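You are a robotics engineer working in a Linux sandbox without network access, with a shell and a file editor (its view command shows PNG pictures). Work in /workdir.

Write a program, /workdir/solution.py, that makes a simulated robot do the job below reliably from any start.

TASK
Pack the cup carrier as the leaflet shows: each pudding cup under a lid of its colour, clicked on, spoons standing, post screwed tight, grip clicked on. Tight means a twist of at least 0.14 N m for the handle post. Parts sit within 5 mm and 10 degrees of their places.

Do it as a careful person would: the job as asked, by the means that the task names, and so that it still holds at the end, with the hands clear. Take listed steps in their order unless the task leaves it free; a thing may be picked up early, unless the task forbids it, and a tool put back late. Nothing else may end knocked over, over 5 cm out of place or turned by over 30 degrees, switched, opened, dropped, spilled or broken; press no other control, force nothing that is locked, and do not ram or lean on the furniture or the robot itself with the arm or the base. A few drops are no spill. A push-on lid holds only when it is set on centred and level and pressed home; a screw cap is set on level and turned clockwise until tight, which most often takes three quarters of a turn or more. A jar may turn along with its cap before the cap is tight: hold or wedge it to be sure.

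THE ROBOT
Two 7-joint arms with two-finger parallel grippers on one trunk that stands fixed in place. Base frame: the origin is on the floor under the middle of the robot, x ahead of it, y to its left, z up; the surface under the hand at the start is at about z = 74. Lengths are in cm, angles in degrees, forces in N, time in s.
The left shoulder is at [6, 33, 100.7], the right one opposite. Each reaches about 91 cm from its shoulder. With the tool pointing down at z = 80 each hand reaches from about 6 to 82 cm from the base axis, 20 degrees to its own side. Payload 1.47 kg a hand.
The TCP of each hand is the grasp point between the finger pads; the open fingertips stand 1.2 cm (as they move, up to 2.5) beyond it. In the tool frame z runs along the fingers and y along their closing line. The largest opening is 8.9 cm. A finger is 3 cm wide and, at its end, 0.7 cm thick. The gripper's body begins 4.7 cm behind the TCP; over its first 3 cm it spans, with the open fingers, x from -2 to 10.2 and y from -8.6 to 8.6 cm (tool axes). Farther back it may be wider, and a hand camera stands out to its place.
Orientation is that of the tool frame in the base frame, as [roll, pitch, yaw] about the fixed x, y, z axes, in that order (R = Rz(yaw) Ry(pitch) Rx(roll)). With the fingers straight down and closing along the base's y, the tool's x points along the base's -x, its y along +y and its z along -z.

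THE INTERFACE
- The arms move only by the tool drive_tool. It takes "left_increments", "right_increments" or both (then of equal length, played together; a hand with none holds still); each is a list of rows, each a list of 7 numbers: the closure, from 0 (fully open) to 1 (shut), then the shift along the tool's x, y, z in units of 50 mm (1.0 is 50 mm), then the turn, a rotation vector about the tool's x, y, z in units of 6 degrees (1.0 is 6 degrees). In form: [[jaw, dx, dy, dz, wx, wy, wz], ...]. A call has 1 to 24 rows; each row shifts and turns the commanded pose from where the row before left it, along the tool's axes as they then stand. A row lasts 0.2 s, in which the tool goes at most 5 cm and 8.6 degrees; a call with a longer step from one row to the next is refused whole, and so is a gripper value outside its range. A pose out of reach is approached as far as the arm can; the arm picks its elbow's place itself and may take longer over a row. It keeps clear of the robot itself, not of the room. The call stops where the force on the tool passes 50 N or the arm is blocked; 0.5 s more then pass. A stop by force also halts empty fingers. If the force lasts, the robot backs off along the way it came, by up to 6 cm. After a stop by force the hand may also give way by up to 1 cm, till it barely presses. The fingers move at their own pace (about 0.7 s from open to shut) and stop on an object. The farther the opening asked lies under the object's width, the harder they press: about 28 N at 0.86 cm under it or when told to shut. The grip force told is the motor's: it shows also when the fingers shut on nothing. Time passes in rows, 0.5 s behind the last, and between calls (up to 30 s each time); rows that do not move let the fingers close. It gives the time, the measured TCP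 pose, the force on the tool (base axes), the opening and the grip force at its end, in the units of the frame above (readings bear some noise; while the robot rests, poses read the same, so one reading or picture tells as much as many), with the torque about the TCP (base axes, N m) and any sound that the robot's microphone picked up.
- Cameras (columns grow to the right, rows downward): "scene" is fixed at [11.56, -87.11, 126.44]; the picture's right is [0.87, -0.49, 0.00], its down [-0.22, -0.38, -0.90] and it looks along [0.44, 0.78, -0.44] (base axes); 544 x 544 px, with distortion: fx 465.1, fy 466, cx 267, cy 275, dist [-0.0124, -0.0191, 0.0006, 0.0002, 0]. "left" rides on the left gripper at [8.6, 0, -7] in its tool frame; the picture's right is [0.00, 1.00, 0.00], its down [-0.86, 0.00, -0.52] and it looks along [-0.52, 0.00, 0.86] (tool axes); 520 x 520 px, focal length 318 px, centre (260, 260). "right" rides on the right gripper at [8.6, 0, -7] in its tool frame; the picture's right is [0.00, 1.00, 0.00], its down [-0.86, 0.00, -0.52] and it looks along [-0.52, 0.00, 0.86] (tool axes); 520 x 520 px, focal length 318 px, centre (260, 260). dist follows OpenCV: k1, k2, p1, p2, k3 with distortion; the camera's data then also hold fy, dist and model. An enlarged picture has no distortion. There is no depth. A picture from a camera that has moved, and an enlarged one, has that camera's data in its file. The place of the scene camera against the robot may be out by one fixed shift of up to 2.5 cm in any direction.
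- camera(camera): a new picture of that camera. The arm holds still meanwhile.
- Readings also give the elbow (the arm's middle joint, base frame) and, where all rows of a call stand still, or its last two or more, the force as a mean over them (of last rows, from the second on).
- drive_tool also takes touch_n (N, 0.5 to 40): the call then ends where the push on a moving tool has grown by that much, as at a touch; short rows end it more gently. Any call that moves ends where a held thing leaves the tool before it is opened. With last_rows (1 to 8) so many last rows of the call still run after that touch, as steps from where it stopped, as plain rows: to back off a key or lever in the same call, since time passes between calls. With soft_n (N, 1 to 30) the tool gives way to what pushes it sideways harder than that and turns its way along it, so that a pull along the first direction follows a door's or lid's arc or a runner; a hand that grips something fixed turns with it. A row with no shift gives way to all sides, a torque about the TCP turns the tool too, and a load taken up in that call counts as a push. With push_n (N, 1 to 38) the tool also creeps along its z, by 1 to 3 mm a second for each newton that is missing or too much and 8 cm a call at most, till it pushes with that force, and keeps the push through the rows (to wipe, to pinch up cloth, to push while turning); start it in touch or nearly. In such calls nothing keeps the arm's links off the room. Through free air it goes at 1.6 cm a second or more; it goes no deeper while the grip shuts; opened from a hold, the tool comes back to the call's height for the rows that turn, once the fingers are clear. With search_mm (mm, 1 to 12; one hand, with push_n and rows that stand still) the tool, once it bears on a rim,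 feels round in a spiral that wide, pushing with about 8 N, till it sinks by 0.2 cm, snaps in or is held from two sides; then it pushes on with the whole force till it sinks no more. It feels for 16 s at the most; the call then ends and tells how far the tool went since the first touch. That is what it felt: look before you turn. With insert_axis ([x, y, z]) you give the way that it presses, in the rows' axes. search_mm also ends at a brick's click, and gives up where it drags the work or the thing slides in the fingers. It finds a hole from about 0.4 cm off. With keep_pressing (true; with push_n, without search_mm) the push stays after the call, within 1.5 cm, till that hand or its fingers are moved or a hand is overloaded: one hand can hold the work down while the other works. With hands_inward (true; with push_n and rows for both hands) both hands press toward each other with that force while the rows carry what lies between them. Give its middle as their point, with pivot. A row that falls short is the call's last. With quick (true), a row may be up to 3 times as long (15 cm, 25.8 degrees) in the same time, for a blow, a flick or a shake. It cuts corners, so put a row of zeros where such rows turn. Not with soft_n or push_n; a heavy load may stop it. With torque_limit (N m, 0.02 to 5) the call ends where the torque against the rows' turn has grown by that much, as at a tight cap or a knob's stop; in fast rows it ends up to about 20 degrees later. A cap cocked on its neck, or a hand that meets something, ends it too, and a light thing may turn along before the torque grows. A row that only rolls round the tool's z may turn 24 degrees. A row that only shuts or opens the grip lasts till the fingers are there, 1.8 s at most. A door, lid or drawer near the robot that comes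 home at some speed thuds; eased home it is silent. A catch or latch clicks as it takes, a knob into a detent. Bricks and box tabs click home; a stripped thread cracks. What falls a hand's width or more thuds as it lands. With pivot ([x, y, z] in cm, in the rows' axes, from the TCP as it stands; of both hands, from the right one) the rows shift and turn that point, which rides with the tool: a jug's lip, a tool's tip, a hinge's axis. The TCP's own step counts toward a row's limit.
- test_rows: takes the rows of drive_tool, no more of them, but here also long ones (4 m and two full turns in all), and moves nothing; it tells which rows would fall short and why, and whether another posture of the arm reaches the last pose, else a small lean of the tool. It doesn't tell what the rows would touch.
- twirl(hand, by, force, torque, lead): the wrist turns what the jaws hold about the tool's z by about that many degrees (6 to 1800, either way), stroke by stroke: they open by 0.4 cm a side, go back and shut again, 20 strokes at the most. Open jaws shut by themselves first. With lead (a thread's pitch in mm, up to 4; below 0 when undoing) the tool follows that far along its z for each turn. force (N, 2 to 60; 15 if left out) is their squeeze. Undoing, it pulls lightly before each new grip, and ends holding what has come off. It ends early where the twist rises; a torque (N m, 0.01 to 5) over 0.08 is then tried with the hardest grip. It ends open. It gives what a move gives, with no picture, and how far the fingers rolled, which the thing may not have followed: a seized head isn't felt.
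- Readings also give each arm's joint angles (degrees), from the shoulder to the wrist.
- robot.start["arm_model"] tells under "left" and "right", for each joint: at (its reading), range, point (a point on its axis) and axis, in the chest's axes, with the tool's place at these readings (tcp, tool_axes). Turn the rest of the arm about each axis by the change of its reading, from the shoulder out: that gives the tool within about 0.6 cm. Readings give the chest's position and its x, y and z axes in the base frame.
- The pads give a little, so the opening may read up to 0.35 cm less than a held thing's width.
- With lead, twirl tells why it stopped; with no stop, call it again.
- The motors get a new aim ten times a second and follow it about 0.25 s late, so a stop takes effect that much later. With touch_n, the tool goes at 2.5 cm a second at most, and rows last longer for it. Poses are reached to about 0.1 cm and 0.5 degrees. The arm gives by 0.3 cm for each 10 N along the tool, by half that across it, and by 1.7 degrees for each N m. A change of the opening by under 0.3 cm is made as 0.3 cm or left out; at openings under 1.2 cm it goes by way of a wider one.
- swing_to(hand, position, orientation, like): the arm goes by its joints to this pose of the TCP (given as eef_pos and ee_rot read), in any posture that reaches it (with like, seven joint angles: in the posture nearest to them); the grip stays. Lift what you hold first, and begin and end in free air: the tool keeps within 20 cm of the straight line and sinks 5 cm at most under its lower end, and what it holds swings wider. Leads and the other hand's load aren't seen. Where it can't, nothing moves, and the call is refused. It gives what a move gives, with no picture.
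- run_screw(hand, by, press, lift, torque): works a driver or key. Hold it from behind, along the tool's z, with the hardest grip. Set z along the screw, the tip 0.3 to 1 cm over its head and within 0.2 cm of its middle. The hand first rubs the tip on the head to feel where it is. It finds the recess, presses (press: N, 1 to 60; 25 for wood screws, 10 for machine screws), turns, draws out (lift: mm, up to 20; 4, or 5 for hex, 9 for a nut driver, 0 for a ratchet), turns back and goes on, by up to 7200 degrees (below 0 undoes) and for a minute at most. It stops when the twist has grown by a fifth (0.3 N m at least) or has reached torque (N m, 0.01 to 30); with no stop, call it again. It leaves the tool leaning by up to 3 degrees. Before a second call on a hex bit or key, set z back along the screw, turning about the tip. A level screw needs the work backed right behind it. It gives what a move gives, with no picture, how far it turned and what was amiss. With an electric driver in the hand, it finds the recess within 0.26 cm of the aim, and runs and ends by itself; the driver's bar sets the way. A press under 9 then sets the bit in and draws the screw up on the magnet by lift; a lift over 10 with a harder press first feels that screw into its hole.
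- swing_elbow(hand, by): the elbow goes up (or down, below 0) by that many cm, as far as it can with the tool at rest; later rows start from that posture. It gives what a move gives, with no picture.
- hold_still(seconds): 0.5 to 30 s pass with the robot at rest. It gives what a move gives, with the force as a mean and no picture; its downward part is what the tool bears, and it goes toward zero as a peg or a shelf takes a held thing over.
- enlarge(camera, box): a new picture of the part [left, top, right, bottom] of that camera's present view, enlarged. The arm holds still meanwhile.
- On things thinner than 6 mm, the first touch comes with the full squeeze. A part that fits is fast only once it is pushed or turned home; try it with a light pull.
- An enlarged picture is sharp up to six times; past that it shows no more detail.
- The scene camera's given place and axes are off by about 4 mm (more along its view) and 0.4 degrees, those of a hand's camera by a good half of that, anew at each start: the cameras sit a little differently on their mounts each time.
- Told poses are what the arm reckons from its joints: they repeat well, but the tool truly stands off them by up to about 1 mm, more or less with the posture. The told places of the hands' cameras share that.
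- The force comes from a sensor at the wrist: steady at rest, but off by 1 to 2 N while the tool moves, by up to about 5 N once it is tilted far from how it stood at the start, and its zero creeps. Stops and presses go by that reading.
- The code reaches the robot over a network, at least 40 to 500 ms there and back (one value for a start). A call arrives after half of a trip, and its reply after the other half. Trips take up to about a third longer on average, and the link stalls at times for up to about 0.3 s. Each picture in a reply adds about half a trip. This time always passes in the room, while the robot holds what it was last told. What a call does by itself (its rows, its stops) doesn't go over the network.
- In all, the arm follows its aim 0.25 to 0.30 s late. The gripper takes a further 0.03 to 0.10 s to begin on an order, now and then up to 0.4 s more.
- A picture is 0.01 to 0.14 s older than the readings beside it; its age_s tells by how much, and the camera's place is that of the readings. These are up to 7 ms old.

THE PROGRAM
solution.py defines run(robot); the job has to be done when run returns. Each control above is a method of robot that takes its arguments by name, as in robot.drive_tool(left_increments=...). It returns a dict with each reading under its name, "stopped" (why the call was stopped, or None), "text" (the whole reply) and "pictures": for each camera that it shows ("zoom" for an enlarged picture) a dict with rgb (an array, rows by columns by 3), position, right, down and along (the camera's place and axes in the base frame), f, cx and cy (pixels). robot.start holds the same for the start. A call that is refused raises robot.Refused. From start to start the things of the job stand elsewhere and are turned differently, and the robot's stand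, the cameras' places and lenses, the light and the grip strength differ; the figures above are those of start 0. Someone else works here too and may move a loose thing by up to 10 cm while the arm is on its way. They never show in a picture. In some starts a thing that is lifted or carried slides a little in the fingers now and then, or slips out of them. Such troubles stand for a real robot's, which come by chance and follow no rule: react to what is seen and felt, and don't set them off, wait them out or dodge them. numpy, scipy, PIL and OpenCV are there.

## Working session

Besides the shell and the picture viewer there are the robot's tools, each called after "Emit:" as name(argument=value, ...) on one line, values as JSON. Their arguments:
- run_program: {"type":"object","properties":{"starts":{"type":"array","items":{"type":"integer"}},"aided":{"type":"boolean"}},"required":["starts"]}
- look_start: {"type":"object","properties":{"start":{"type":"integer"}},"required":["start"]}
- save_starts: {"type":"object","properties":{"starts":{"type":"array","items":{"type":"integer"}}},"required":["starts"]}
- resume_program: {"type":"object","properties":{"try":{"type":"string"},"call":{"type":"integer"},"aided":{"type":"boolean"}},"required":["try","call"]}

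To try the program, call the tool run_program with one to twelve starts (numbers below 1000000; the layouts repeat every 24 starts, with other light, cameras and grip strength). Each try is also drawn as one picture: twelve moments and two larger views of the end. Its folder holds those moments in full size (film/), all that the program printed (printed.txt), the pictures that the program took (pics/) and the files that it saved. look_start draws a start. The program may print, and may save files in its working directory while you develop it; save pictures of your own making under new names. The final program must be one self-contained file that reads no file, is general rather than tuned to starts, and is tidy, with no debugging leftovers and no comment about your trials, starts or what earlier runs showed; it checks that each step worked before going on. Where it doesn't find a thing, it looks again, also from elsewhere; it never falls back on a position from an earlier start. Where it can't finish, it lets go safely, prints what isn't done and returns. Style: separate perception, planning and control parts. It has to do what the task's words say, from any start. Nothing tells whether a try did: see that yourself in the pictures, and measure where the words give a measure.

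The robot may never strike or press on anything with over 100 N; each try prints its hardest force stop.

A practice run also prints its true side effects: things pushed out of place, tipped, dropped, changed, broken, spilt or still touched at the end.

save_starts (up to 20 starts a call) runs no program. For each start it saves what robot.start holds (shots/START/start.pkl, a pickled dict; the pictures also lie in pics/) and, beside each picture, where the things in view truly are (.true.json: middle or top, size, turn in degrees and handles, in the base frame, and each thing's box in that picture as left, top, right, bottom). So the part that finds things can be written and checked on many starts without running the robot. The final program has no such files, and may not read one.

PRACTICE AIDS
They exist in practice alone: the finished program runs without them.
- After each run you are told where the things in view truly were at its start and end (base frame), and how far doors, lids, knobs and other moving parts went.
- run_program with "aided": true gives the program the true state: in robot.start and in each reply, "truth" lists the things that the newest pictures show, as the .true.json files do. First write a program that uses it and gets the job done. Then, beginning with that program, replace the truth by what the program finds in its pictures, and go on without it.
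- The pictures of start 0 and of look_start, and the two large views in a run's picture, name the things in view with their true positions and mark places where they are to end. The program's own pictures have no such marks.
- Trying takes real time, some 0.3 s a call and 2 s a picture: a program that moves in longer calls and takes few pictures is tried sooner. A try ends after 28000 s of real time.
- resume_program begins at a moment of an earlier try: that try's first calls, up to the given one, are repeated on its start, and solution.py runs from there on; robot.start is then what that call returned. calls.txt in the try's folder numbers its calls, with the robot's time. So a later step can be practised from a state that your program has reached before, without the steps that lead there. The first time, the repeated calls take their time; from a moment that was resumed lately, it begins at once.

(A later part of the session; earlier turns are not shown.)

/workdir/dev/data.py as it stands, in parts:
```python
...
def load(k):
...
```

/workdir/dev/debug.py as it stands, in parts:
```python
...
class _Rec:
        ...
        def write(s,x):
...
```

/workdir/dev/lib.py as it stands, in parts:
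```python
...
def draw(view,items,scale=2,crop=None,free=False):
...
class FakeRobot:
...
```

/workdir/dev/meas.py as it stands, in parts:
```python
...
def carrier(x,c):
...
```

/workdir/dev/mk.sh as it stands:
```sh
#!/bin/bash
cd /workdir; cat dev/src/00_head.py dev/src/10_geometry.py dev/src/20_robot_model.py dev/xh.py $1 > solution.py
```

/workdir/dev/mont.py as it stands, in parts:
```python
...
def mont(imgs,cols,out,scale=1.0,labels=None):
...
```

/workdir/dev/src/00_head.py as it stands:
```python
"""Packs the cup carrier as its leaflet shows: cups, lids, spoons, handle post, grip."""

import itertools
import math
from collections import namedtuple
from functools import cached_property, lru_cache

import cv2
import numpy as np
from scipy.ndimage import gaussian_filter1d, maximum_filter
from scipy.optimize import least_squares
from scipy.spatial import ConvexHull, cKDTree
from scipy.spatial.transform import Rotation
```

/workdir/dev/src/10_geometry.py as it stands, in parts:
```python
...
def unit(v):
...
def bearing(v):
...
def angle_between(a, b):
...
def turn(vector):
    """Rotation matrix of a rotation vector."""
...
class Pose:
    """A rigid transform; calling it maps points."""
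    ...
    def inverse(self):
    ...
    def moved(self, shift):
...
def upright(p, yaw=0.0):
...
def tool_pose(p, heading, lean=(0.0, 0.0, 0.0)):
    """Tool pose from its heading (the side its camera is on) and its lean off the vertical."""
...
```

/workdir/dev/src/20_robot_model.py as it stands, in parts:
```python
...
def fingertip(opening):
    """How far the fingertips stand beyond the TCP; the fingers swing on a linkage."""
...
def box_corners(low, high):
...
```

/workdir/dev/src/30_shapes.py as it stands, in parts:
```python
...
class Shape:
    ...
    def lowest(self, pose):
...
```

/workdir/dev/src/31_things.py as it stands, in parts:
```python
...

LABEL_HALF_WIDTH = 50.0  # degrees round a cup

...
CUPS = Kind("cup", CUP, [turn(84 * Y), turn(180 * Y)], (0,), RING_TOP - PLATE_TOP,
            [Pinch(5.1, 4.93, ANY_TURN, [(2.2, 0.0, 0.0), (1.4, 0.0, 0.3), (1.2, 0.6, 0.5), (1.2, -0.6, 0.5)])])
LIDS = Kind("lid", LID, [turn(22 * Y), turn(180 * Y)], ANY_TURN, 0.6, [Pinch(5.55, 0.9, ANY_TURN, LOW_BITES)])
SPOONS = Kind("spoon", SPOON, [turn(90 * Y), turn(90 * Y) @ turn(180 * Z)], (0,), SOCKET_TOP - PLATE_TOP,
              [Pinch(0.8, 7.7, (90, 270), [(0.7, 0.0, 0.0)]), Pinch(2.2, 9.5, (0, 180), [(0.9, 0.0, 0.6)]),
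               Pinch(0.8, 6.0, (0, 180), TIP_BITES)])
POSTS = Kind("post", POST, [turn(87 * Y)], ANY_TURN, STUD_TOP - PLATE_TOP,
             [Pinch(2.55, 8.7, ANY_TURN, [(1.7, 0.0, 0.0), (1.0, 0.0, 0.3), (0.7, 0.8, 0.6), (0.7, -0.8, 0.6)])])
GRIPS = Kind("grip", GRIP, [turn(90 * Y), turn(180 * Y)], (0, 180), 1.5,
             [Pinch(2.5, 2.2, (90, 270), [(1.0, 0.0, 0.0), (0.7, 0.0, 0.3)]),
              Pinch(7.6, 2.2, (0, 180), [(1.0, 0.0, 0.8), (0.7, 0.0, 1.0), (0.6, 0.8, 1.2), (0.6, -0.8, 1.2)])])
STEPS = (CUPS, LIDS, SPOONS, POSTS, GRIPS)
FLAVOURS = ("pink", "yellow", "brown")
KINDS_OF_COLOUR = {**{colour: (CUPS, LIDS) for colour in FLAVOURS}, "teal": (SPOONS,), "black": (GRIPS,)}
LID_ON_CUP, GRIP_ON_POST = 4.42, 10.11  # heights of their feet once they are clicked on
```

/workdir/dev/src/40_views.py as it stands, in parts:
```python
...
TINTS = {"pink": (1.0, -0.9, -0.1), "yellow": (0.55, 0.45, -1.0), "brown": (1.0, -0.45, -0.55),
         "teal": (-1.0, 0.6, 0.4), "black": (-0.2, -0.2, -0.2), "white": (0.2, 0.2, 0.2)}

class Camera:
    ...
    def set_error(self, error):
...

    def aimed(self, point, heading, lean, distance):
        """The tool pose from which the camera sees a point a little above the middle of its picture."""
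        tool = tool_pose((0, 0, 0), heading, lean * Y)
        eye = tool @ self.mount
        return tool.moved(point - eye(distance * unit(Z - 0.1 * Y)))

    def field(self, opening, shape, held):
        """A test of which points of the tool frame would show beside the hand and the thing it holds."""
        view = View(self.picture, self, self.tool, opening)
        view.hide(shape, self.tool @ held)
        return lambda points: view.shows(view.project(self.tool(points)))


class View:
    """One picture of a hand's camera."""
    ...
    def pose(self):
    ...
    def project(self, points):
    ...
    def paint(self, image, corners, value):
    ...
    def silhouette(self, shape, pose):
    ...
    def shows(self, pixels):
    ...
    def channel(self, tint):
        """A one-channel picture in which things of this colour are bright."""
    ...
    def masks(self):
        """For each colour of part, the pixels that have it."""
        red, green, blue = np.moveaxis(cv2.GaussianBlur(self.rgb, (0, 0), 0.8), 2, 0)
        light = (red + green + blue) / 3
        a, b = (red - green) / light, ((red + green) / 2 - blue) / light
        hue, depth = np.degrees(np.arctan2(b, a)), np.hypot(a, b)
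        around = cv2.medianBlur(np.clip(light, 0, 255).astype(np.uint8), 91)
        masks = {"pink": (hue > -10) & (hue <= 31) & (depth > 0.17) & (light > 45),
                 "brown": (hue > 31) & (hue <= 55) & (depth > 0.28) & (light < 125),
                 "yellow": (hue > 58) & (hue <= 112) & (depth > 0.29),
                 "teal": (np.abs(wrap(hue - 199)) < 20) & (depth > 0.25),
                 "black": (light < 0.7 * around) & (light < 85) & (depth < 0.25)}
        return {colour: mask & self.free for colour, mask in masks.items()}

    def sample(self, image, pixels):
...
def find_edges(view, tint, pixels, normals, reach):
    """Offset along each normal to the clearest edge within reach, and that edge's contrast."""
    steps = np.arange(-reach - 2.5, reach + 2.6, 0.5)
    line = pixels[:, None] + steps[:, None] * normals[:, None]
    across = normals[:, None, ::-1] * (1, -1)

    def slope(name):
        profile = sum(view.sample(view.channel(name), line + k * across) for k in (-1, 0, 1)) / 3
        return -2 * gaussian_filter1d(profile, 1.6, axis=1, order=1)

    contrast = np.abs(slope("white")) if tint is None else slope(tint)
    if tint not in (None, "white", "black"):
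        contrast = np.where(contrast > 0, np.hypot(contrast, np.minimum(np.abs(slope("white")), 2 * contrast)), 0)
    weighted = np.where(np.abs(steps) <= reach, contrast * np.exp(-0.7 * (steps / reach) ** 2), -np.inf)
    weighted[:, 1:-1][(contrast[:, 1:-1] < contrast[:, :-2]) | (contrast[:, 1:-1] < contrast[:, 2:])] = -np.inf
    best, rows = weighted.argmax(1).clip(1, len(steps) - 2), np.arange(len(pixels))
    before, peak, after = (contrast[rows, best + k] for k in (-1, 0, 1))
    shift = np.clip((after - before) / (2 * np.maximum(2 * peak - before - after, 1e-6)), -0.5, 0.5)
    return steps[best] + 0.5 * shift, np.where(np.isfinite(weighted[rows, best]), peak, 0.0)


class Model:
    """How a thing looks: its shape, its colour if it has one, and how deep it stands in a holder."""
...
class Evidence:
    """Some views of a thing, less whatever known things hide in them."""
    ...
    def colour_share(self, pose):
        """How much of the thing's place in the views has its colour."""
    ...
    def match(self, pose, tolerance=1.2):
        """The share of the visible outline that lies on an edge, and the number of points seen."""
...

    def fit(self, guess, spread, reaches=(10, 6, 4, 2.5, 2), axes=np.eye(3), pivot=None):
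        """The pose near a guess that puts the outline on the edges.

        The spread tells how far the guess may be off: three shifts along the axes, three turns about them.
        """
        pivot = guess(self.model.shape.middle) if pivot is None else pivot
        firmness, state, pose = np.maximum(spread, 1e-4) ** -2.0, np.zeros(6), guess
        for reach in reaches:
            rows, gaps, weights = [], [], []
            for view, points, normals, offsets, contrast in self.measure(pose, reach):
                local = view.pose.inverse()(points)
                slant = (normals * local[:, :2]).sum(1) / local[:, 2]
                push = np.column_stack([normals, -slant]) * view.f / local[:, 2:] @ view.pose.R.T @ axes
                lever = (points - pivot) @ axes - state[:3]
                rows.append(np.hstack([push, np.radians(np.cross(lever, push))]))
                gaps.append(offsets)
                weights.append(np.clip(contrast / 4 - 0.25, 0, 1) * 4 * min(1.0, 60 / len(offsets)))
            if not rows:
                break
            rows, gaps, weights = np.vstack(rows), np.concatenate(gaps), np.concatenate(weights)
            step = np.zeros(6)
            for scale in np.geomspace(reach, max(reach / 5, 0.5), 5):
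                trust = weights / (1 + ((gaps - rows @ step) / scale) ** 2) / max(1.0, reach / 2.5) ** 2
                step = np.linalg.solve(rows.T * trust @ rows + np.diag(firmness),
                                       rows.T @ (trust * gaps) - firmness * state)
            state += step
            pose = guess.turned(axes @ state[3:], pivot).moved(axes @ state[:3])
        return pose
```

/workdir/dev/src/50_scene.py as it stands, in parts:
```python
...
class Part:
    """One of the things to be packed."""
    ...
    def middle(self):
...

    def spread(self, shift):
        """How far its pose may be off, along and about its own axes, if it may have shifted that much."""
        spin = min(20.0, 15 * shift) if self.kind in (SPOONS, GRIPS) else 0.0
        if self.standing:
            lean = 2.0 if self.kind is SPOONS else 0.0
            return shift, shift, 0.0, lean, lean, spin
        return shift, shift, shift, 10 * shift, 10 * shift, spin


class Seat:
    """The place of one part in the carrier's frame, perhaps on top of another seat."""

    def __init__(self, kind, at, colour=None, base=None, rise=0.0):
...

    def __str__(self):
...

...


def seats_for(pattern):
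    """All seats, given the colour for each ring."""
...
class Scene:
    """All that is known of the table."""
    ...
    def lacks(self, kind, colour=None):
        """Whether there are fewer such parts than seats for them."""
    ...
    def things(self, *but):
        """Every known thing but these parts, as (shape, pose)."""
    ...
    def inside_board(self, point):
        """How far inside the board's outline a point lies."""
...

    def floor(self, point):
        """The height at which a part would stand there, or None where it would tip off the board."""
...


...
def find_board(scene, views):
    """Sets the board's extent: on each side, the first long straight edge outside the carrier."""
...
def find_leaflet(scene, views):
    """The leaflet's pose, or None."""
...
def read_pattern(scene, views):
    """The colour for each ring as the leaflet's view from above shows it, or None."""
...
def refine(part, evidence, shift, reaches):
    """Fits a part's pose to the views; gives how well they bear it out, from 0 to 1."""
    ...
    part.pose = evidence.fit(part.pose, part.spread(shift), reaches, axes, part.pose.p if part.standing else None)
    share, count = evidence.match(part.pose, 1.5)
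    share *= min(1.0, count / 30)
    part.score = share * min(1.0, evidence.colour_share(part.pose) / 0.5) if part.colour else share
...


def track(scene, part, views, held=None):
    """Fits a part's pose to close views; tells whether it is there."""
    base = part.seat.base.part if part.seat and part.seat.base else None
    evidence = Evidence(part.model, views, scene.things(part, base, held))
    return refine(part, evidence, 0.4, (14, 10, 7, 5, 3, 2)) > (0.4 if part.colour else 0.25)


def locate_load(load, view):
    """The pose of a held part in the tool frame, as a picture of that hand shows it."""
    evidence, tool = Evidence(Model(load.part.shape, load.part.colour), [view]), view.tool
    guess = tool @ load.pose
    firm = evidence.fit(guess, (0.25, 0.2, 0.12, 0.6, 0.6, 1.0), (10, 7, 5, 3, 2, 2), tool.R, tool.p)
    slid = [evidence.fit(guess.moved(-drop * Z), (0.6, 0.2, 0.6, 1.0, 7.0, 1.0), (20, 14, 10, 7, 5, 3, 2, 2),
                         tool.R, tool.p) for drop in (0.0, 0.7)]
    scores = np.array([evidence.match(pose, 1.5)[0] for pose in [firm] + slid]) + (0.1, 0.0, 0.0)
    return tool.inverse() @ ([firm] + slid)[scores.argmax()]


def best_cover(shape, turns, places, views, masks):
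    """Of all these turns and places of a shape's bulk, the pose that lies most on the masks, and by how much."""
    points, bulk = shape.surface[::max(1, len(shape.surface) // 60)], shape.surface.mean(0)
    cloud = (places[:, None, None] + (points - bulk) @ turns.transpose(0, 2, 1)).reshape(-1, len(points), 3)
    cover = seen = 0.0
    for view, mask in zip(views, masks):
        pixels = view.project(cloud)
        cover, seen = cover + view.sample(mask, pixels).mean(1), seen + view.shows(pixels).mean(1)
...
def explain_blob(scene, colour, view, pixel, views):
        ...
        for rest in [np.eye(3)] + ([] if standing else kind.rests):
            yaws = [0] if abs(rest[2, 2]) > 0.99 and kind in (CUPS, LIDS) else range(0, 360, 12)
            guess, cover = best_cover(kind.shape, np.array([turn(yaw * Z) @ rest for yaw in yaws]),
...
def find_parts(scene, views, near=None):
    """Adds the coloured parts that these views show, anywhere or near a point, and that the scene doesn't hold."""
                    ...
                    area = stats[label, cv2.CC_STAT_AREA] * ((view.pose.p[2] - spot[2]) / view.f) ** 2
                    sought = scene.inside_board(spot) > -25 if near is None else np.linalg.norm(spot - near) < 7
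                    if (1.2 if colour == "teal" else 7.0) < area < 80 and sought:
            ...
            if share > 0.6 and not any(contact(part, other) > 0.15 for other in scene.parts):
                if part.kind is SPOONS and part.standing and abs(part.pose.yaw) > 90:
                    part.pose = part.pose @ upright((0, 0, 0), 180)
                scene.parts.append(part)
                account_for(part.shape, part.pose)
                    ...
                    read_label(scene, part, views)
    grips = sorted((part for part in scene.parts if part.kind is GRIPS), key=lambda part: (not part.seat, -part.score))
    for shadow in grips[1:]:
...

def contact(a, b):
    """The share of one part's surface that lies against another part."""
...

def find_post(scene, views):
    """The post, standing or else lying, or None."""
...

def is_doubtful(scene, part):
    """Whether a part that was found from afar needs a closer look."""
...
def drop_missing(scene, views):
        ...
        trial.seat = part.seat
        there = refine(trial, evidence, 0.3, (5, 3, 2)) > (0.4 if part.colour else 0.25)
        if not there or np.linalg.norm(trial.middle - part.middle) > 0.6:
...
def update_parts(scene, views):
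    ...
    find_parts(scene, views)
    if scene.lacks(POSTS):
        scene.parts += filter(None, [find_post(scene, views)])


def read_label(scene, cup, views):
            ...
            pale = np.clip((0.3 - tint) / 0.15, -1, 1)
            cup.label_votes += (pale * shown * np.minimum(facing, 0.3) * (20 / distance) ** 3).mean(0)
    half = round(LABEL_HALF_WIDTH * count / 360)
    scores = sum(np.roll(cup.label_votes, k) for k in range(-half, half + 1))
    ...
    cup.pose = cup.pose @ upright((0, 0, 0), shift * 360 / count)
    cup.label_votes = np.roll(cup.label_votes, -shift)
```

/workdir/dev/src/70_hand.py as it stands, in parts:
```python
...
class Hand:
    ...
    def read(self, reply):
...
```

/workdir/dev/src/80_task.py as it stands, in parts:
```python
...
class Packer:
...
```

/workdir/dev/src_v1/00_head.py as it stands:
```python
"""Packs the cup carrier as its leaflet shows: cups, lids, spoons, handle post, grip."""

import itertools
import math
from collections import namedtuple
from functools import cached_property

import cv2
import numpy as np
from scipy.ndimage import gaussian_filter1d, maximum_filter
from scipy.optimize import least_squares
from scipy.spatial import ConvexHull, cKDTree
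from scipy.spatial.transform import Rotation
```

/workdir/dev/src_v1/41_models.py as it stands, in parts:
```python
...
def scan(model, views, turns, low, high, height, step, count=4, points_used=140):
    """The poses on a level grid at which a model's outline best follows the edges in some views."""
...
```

View /workdir/dev/m1.png

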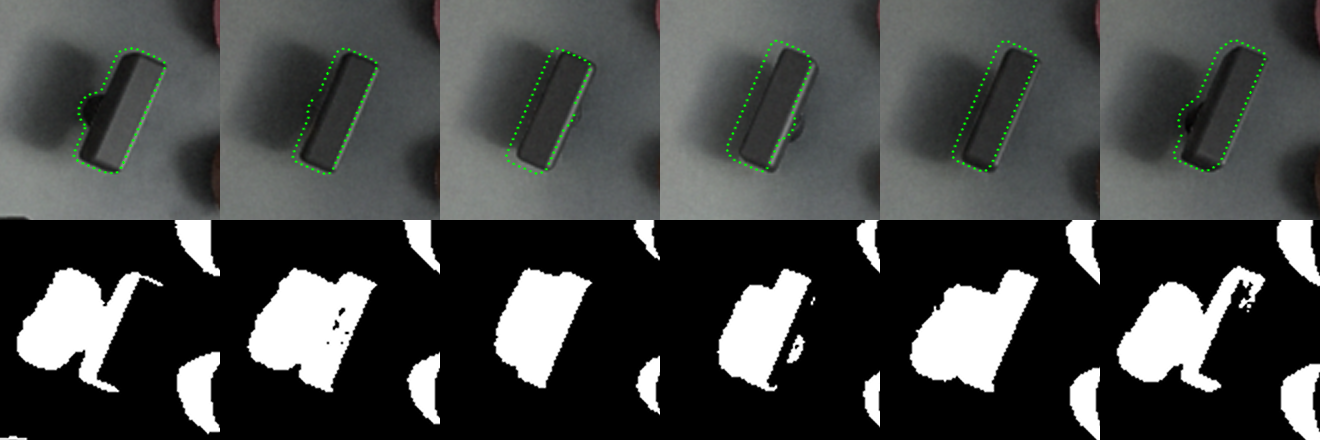

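```bash
cd /workdir/dev; cat >> lib.py <<'E'
def edit(f,*pairs):
    f='/workdir/dev/'+f; s=open(f).read()
    for a,b in zip(pairs[::2],pairs[1::2]):
        if isinstance(a,tuple):
            i=s.index(a[0]); j=s.index(a[1],i) if a[1] else len(s); s=s[:i]+b+s[j:]
        else:
            assert a in s,a; s=s.replace(a,b,1)
    open(f,'w').write(s)
def old(k):
    d=pickle.load(open('/workdir/runs/008_start%d/data.pkl'%k,'rb')); c=pickle.load(open('/workdir/dev/calib.pkl','rb'))[k]; H={h.side:h for h in Packer(FakeRobot(k)).hands}
    H['left'].camera.set_error(c[2]); H['right'].camera.set_error(c[3]); V=[View(s['pic'],H[s['side']].camera,Pose(s['p'],s['R']),round(s['w'],1)) for s in d['shots']]
    sc=Scene(Pose(c[0],c[1])); return sc,[V[i] for i in (0,1,2,6,7,8)]
E
python3 - <<'E'
from lib import *
edit('src/40_views.py',
'''np.clip(contrast / 4 - 0.25, 0, 1) * 4 * min(1.0, 60 / len(offsets)))''','''np.clip(contrast / 4 - 0.25, 0, 1) * min(0.4, 24 / len(offsets)))''',
'''        around = cv2.medianBlur(np.clip(light, 0, 255).astype(np.uint8), 91)
''','',
'''(depth > 0.25),
                 "black": (light < 0.7 * around) & (light < 85) & (depth < 0.25)}''','''(depth > 0.25)}''',
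'''"teal": (-1.0, 0.6, 0.4), "black": (-0.2, -0.2, -0.2), "white"''','''"teal": (-1.0, 0.6, 0.4), "white"''',
'''(None, "white", "black")''','''(None, "white")''',
('    def aimed(','    def field('),'''    def aimed(self, point, heading, lean, distance, dip=0.0):
        """The tool pose from which the camera sees a point; dip tells how far under the picture's middle."""
        tool = tool_pose((0, 0, 0), heading, lean * Y)
        return tool.moved(point - (tool @ self.mount)(distance * unit(Z + dip * Y)))

''')
edit('src/31_things.py',''', "teal": (SPOONS,), "black": (GRIPS,)}''',''', "teal": (SPOONS,)}''','LABEL_HALF_WIDTH = 50.0','LABEL_HALF_WIDTH = 62.0')
edit('src/50_scene.py',
('    def spread(self','class Seat'),'''    def spread(self, shift):
        """How far its pose may be off, along and about its own axes, if it may have shifted that much."""
        if self.standing:
            return shift, shift, 0.0, 0.0, 0.0, 10 * shift * (self.kind is GRIPS)
        return shift, shift, shift, 12 * shift, 12 * shift, 12 * shift * (self.kind in (SPOONS, GRIPS))


''',
('def track(scene','def best_cover'),'''def track(scene, part, views, held=None):
    """Fits the place of a part, at its known height, to close views; tells whether it is there."""
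    base = part.seat.base.part if part.seat and part.seat.base else None
    evidence = Evidence(part.model, views, scene.things(part, base, held))
    if part.kind is SPOONS and part.standing:
        evidence.others = ()
        return evidence.colour_share(part.pose) > 0.2
    spread = (0.3, 0.3, 0.0, 0.0, 0.0, 3.0 * (part.kind is GRIPS or not part.standing))
    part.pose = evidence.fit(part.pose, spread, (14, 10, 7, 5, 3, 2))
    part.score = evidence.score(part.pose)
    return part.score > 0.4


def locate_load(load, view):
    """The pose of a held part in the tool frame, as a picture of that hand shows it."""
    evidence, tool = Evidence(Model(load.part.shape, load.part.colour), [view]), view.tool
    guess, pads = tool @ load.pose, tool((0, 0, fingertip(load.grasp.width) - 1))
    firm = evidence.fit(guess, (0.2, 0.2, 0.02, 0.3, 0.3, 0.5), (10, 7, 5, 3, 2, 2), tool.R, pads)
    slid = [evidence.fit(guess.moved(-drop * Z), (0.25, 0.2, 0.5, 0.3, 5.0, 0.5), (18, 14, 10, 7, 5, 3, 2, 2),
                         tool.R, pads) for drop in (0.0, 0.7, 1.4)]
    scores = np.array([evidence.match(pose, 1.5)[0] for pose in [firm] + slid]) + (0.12, 0.0, 0.0, 0.0)
    return tool.inverse() @ ([firm] + slid)[scores.argmax()]


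''',
('    share, count = evidence.match(part.pose, 1.5)\n','def track(scene'),'''    part.score = evidence.score(part.pose)
    return part.score


''',
'''yaws = [0] if abs(rest[2, 2]) > 0.99 and kind in (CUPS, LIDS) else range(0, 360, 12)''','''yaws = [scene.board.yaw] if abs(rest[2, 2]) > 0.99 else range(0, 360, 12)''',
'''                if part.kind is SPOONS and part.standing and abs(part.pose.yaw) > 90:
                    part.pose = part.pose @ upright((0, 0, 0), 180)
''','',
('    grips = sorted(','def contact'),'\n\n',
'''sought = scene.inside_board(spot) > -25 if near is None else''','''sought = scene.is_on_table(spot) if near is None else''',
'''    def floor(self, point):''','''    def is_on_table(self, point):
        """Whether a part could lie there: on the board, just before it, or beside or behind it."""
        return self.inside_board(point) > -22 and self.board.inverse()(point)[0] > self.board_low[0] - 4

    def floor(self, point):''',
('def find_post(','def is_doubtful'),'''def sharp_spots(scene, views, count):
    """Where on the table the views show most sharp edges that nothing known accounts for."""
    low, cell = scene.board.p[:2] + scene.board_low[:2] - (4, 16), 0.5
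    size = np.ceil(((scene.board_high - scene.board_low)[:2] + (20, 32)) / cell).astype(int)
    grid = np.dstack([*(low[:, None, None] + cell * np.indices(size)), np.full(size, scene.board_level + 1)])
    edges, seen = np.zeros((2, *size))
    corners = box_corners(scene.board_low[None], scene.board_high[None])[0]
    for view in views:
        known = sum(view.silhouette(*thing) for thing in scene.things()).astype(np.uint8)
        for side in ([0, 1, 2, 3], [4, 5, 6, 7], [0, 1, 4, 5], [2, 3, 6, 7]):
            view.paint(known, scene.board(corners[side]), 1)
        light = np.log(view.channel("white") + 10)
        slopes = [np.hypot(*np.gradient(cv2.GaussianBlur(light, (0, 0), blur))) for blur in (1.0, 3.0)]
        sharp = np.clip(slopes[0] - 1.3 * slopes[1] - 0.005, 0, 0.04) * view.free
        sharp[cv2.dilate(known, np.ones((9, 9))) > 0] = 0
        pixels = view.project(grid)
        edges += view.sample(cv2.GaussianBlur(sharp, (0, 0), 2.0), pixels) * view.shows(pixels)
        seen += view.shows(pixels)
    heat = gaussian_filter(edges / (seen + 1), 2.0 / cell)
    peaks = np.argwhere(heat >= maximum_filter(heat, 13))
    return [grid[tuple(peak)] for peak in sorted(peaks, key=lambda peak: -heat[tuple(peak)])[:count]]


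def find_colourless(scene, kind, views, near=None):
    """The post or the grip, standing or else lying, found by its edges; or None."""
    model, found = Model(kind.shape, None), []
    for spot in sharp_spots(scene, views, 5) if near is None else [near]:
        close = sorted(views, key=lambda view: np.linalg.norm(view.project(spot) - view.centre + (0, 40)))[:5]
        evidence = Evidence(model, close, scene.things())
        for rest in [np.eye(3)] + kind.rests:
            standing = rest[2, 2] > 0.99
            yaws = range(0, 180 if abs(rest[2, 2]) > 0.99 else 360, 12)
            turns = [turn(yaw * Z) @ rest for yaw in ([0] if standing and kind is POSTS else yaws)]
            reach = 3.5 + (kind is POSTS) * 4
            for floor in {scene.floor(spot + shift) for shift in (2 * X, -2 * X, 2 * Y, -2 * Y)} - {None}:
                height = floor - kind.shape.lowest(Pose(R=rest))
                for guess in scan(model, close, turns, spot - reach, spot + reach, height, 0.4, 2, 90):
                    part = Part(kind, None, guess, standing)
                    refine(part, evidence, 0.4, (4, 3, 2, 2))
                    part.score = evidence.score(part.pose, 1.0, 100) + 0.05 * standing
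                    if not any(contact(part, other) > 0.15 for other in scene.parts):
                        found.append(part)
        if found and max(part.score for part in found) > 0.75:
            break
    best = max(found, key=lambda part: part.score, default=None)
    return best if best and best.score > 0.45 else None


''',
'''    if scene.lacks(POSTS):
        scene.parts += filter(None, [find_post(scene, views)])
''','''    for kind in (POSTS, GRIPS):
        if scene.lacks(kind):
            scene.parts += filter(None, [find_colourless(scene, kind, views)])
''',
'''there = refine(trial, evidence, 0.3, (5, 3, 2)) > (0.4 if part.colour else 0.25)''','''there = refine(trial, evidence, 0.3, (5, 3, 2)) > (0.2 if part.kind is SPOONS else 0.35)''',
'''            cup.label_votes += (pale * shown * np.minimum(facing, 0.3) * (20 / distance) ** 3).mean(0)
''','''            cup.label_votes += (pale * shown * (facing - 0.1) * (20 / distance) ** 3).mean(0)
''',
'''    cup.label_votes = np.roll(cup.label_votes, -shift)
''','''    cup.label_votes = np.roll(cup.label_votes, -shift)
    for view in views:
        eye = cup.pose.inverse()(view.pose.p) - 3 * Z
        edge_on = abs(abs(bearing(-eye)) - LABEL_HALF_WIDTH) < 32
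        cup.label_read |= bool(edge_on and angle_between(eye, Z) > 23 and np.linalg.norm(eye) < 30)
''')
edit('src/40_views.py','''    def fit(self, guess''','''    def score(self, pose, tolerance=1.5, enough=30):
        """How well the views bear a pose out, from 0 to 1."""
        share, count = self.match(pose, tolerance)
        share *= min(1.0, count / enough)
        return share * min(1.0, self.colour_share(pose) / 0.5) if self.model.tint else share

    def fit(self, guess''')
edit('src/00_head.py','import gaussian_filter1d,','import gaussian_filter, gaussian_filter1d,')
E
cat > a3.py <<'E'
from lib import *
ims=[]
for k in map(int,sys.argv[1:]):
    sc,S=old(k); find_board(sc,S); sc.leaflet=find_leaflet(sc,S); sc.seats=seats_for(read_pattern(sc,S)); find_parts(sc,S); t=time.time()
    sp=sharp_spots(sc,S,5); o=[]
    for K in (POSTS,GRIPS):
        p=find_colourless(sc,K,S)
        if p:
            sc.parts.append(p); o.append('%s %s t%.0f s%.2f rank%d'%(p,(p.middle-sc.carrier.p).round(1),p.pose.tilt,p.score,np.argmin([np.linalg.norm((s-p.middle)[:2]) for s in sp])))
            if K is GRIPS: v=min(S,key=lambda v:np.linalg.norm(v.project(p.middle)-(260,220))); ims.append(draw(v,[(p.model,p.pose)],2,(p.middle,50)))
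    print(k,[sum(p.kind is K for p in sc.parts) for K in STEPS],*o,'%.0fs'%(time.time()-t),flush=True)
mont(ims,6,'m%s.png'%sys.argv[1])
E
python3 a3.py 0 1 2 3 4 5 > a.out & python3 a3.py 6 7 8 10 12 13; wait; cat a.out; python3 -c "
from mont import *
mont(['m0.png','m6.png'],1,'m1.png',labels=['',''])"
```

```text
6 [6, 6, 6, 0, 1] grip [ 11.7 -31.5   1.5] t0 s0.86 rank0 12s
7 [6, 6, 6, 1, 1] post [  9.  -20.1   5.8] t0 s0.78 rank2 grip [ 12.8 -26.4   1.5] t0 s0.82 rank1 8s
8 [6, 6, 6, 0, 1] grip [-11.1 -22.4   1.5] t0 s0.87 rank0 12s
10 [6, 6, 6, 1, 1] post [-19.7  13.2  -0.3] t85 s0.45 rank1 grip [ 18.7 -27.5  -0.2] t87 s0.86 rank0 11s
12 [6, 6, 6, 0, 1] grip [  7.3 -33.9   1.5] t0 s0.92 rank2 14s
13 [6, 6, 6, 1, 1] post [  9.  -20.    5.8] t0 s0.72 rank4 grip [ 19.6 -34.   -0.3] t87 s0.92 rank0 12s
0 [6, 6, 6, 1, 1] post [  9.  -20.    5.8] t0 s0.83 rank1 grip [ -0.6 -32.1   2. ] t85 s0.68 rank0 10s
1 [6, 6, 6, 0, 1] grip [  6.  -30.2   1.5] t0 s0.77 rank2 14s
2 [6, 6, 6, 0, 1] grip [-18.7  14.8  -0.1] t0 s0.60 rank2 16s
3 [6, 6, 6, 1, 1] post [  9.  -19.9   5.8] t0 s0.76 rank0 grip [  6.8 -26.9   1.5] t0 s0.94 rank0 3s
4 [6, 6, 6, 1, 1] post [  2.1 -43.1  -0.1] t86 s0.55 rank0 grip [-18.8  28.6  -0.1] t0 s0.60 rank3 15s
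5 [6, 6, 6, 1, 1] post [  9.  -20.    5.8] t0 s0.69 rank4 grip [-20.2   2.9  -0.3] t90 s0.54 rank1 16s
```

View /workdir/dev/m1.png

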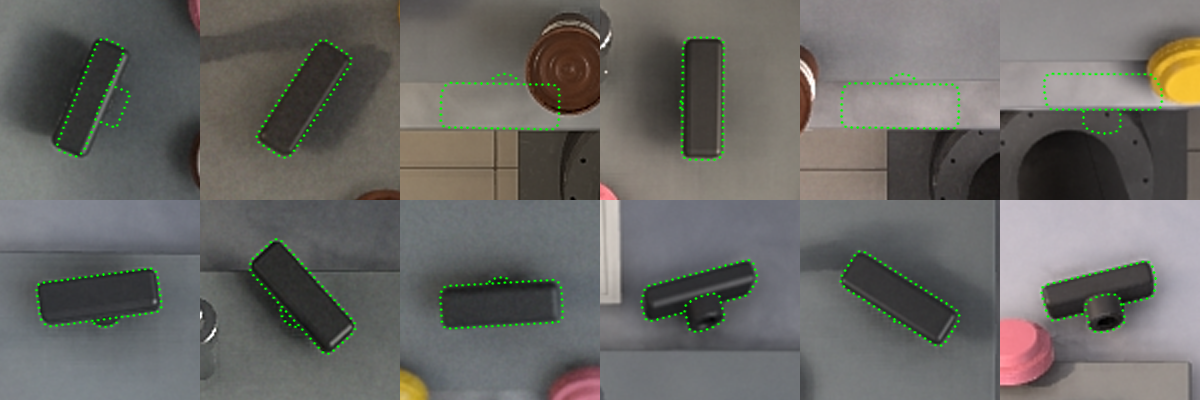

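```bash
cd /workdir; ls; ls dev dev/src; wc -l dev/src/*; cat dev/build.sh
```

```text
dev
pics
runs
shots
solution.py
start0
view
dev:
a.out
a1.py
a2.py
a3.py
base.py
build.sh
calib.pkl
collect_solution.py
data.py
debug.py
dims.py
e1.py
lib.py
lib_v1.py
m.png
m0.png
m1.png
m6.png
meas.py
mini.py
mk.sh
mont.py
src
src_v1
t1.py
t2.py
t3.py
t4.py
tools.py
tp.out
tp.py
x1.py
x2.py
x3.py
x4.py
x5.py
xh.py

dev/src:
00_head.py
10_geometry.py
20_robot_model.py
30_shapes.py
31_things.py
40_views.py
41_models.py
50_scene.py
60_space.py
61_moves.py
70_hand.py
80_task.py
   13 dev/src/00_head.py
  114 dev/src/10_geometry.py
  109 dev/src/20_robot_model.py
   53 dev/src/30_shapes.py
   49 dev/src/31_things.py
  270 dev/src/40_views.py
   94 dev/src/41_models.py
  429 dev/src/50_scene.py
  126 dev/src/60_space.py
  215 dev/src/61_moves.py
  115 dev/src/70_hand.py
  368 dev/src/80_task.py
 1955 total
#!/bin/bash
# build.sh [final]
cd /workdir; python3 - "$1" <<'P'
import glob,sys
s='\n\n\n'.join(open(f).read().strip('\n') for f in sorted(glob.glob('dev/src/*.py')))+'\n'
if sys.argv[1]!='final': s+=open('dev/debug.py').read()
open('solution.py','w').write(s); compile(s,'solution.py','exec')
P
```

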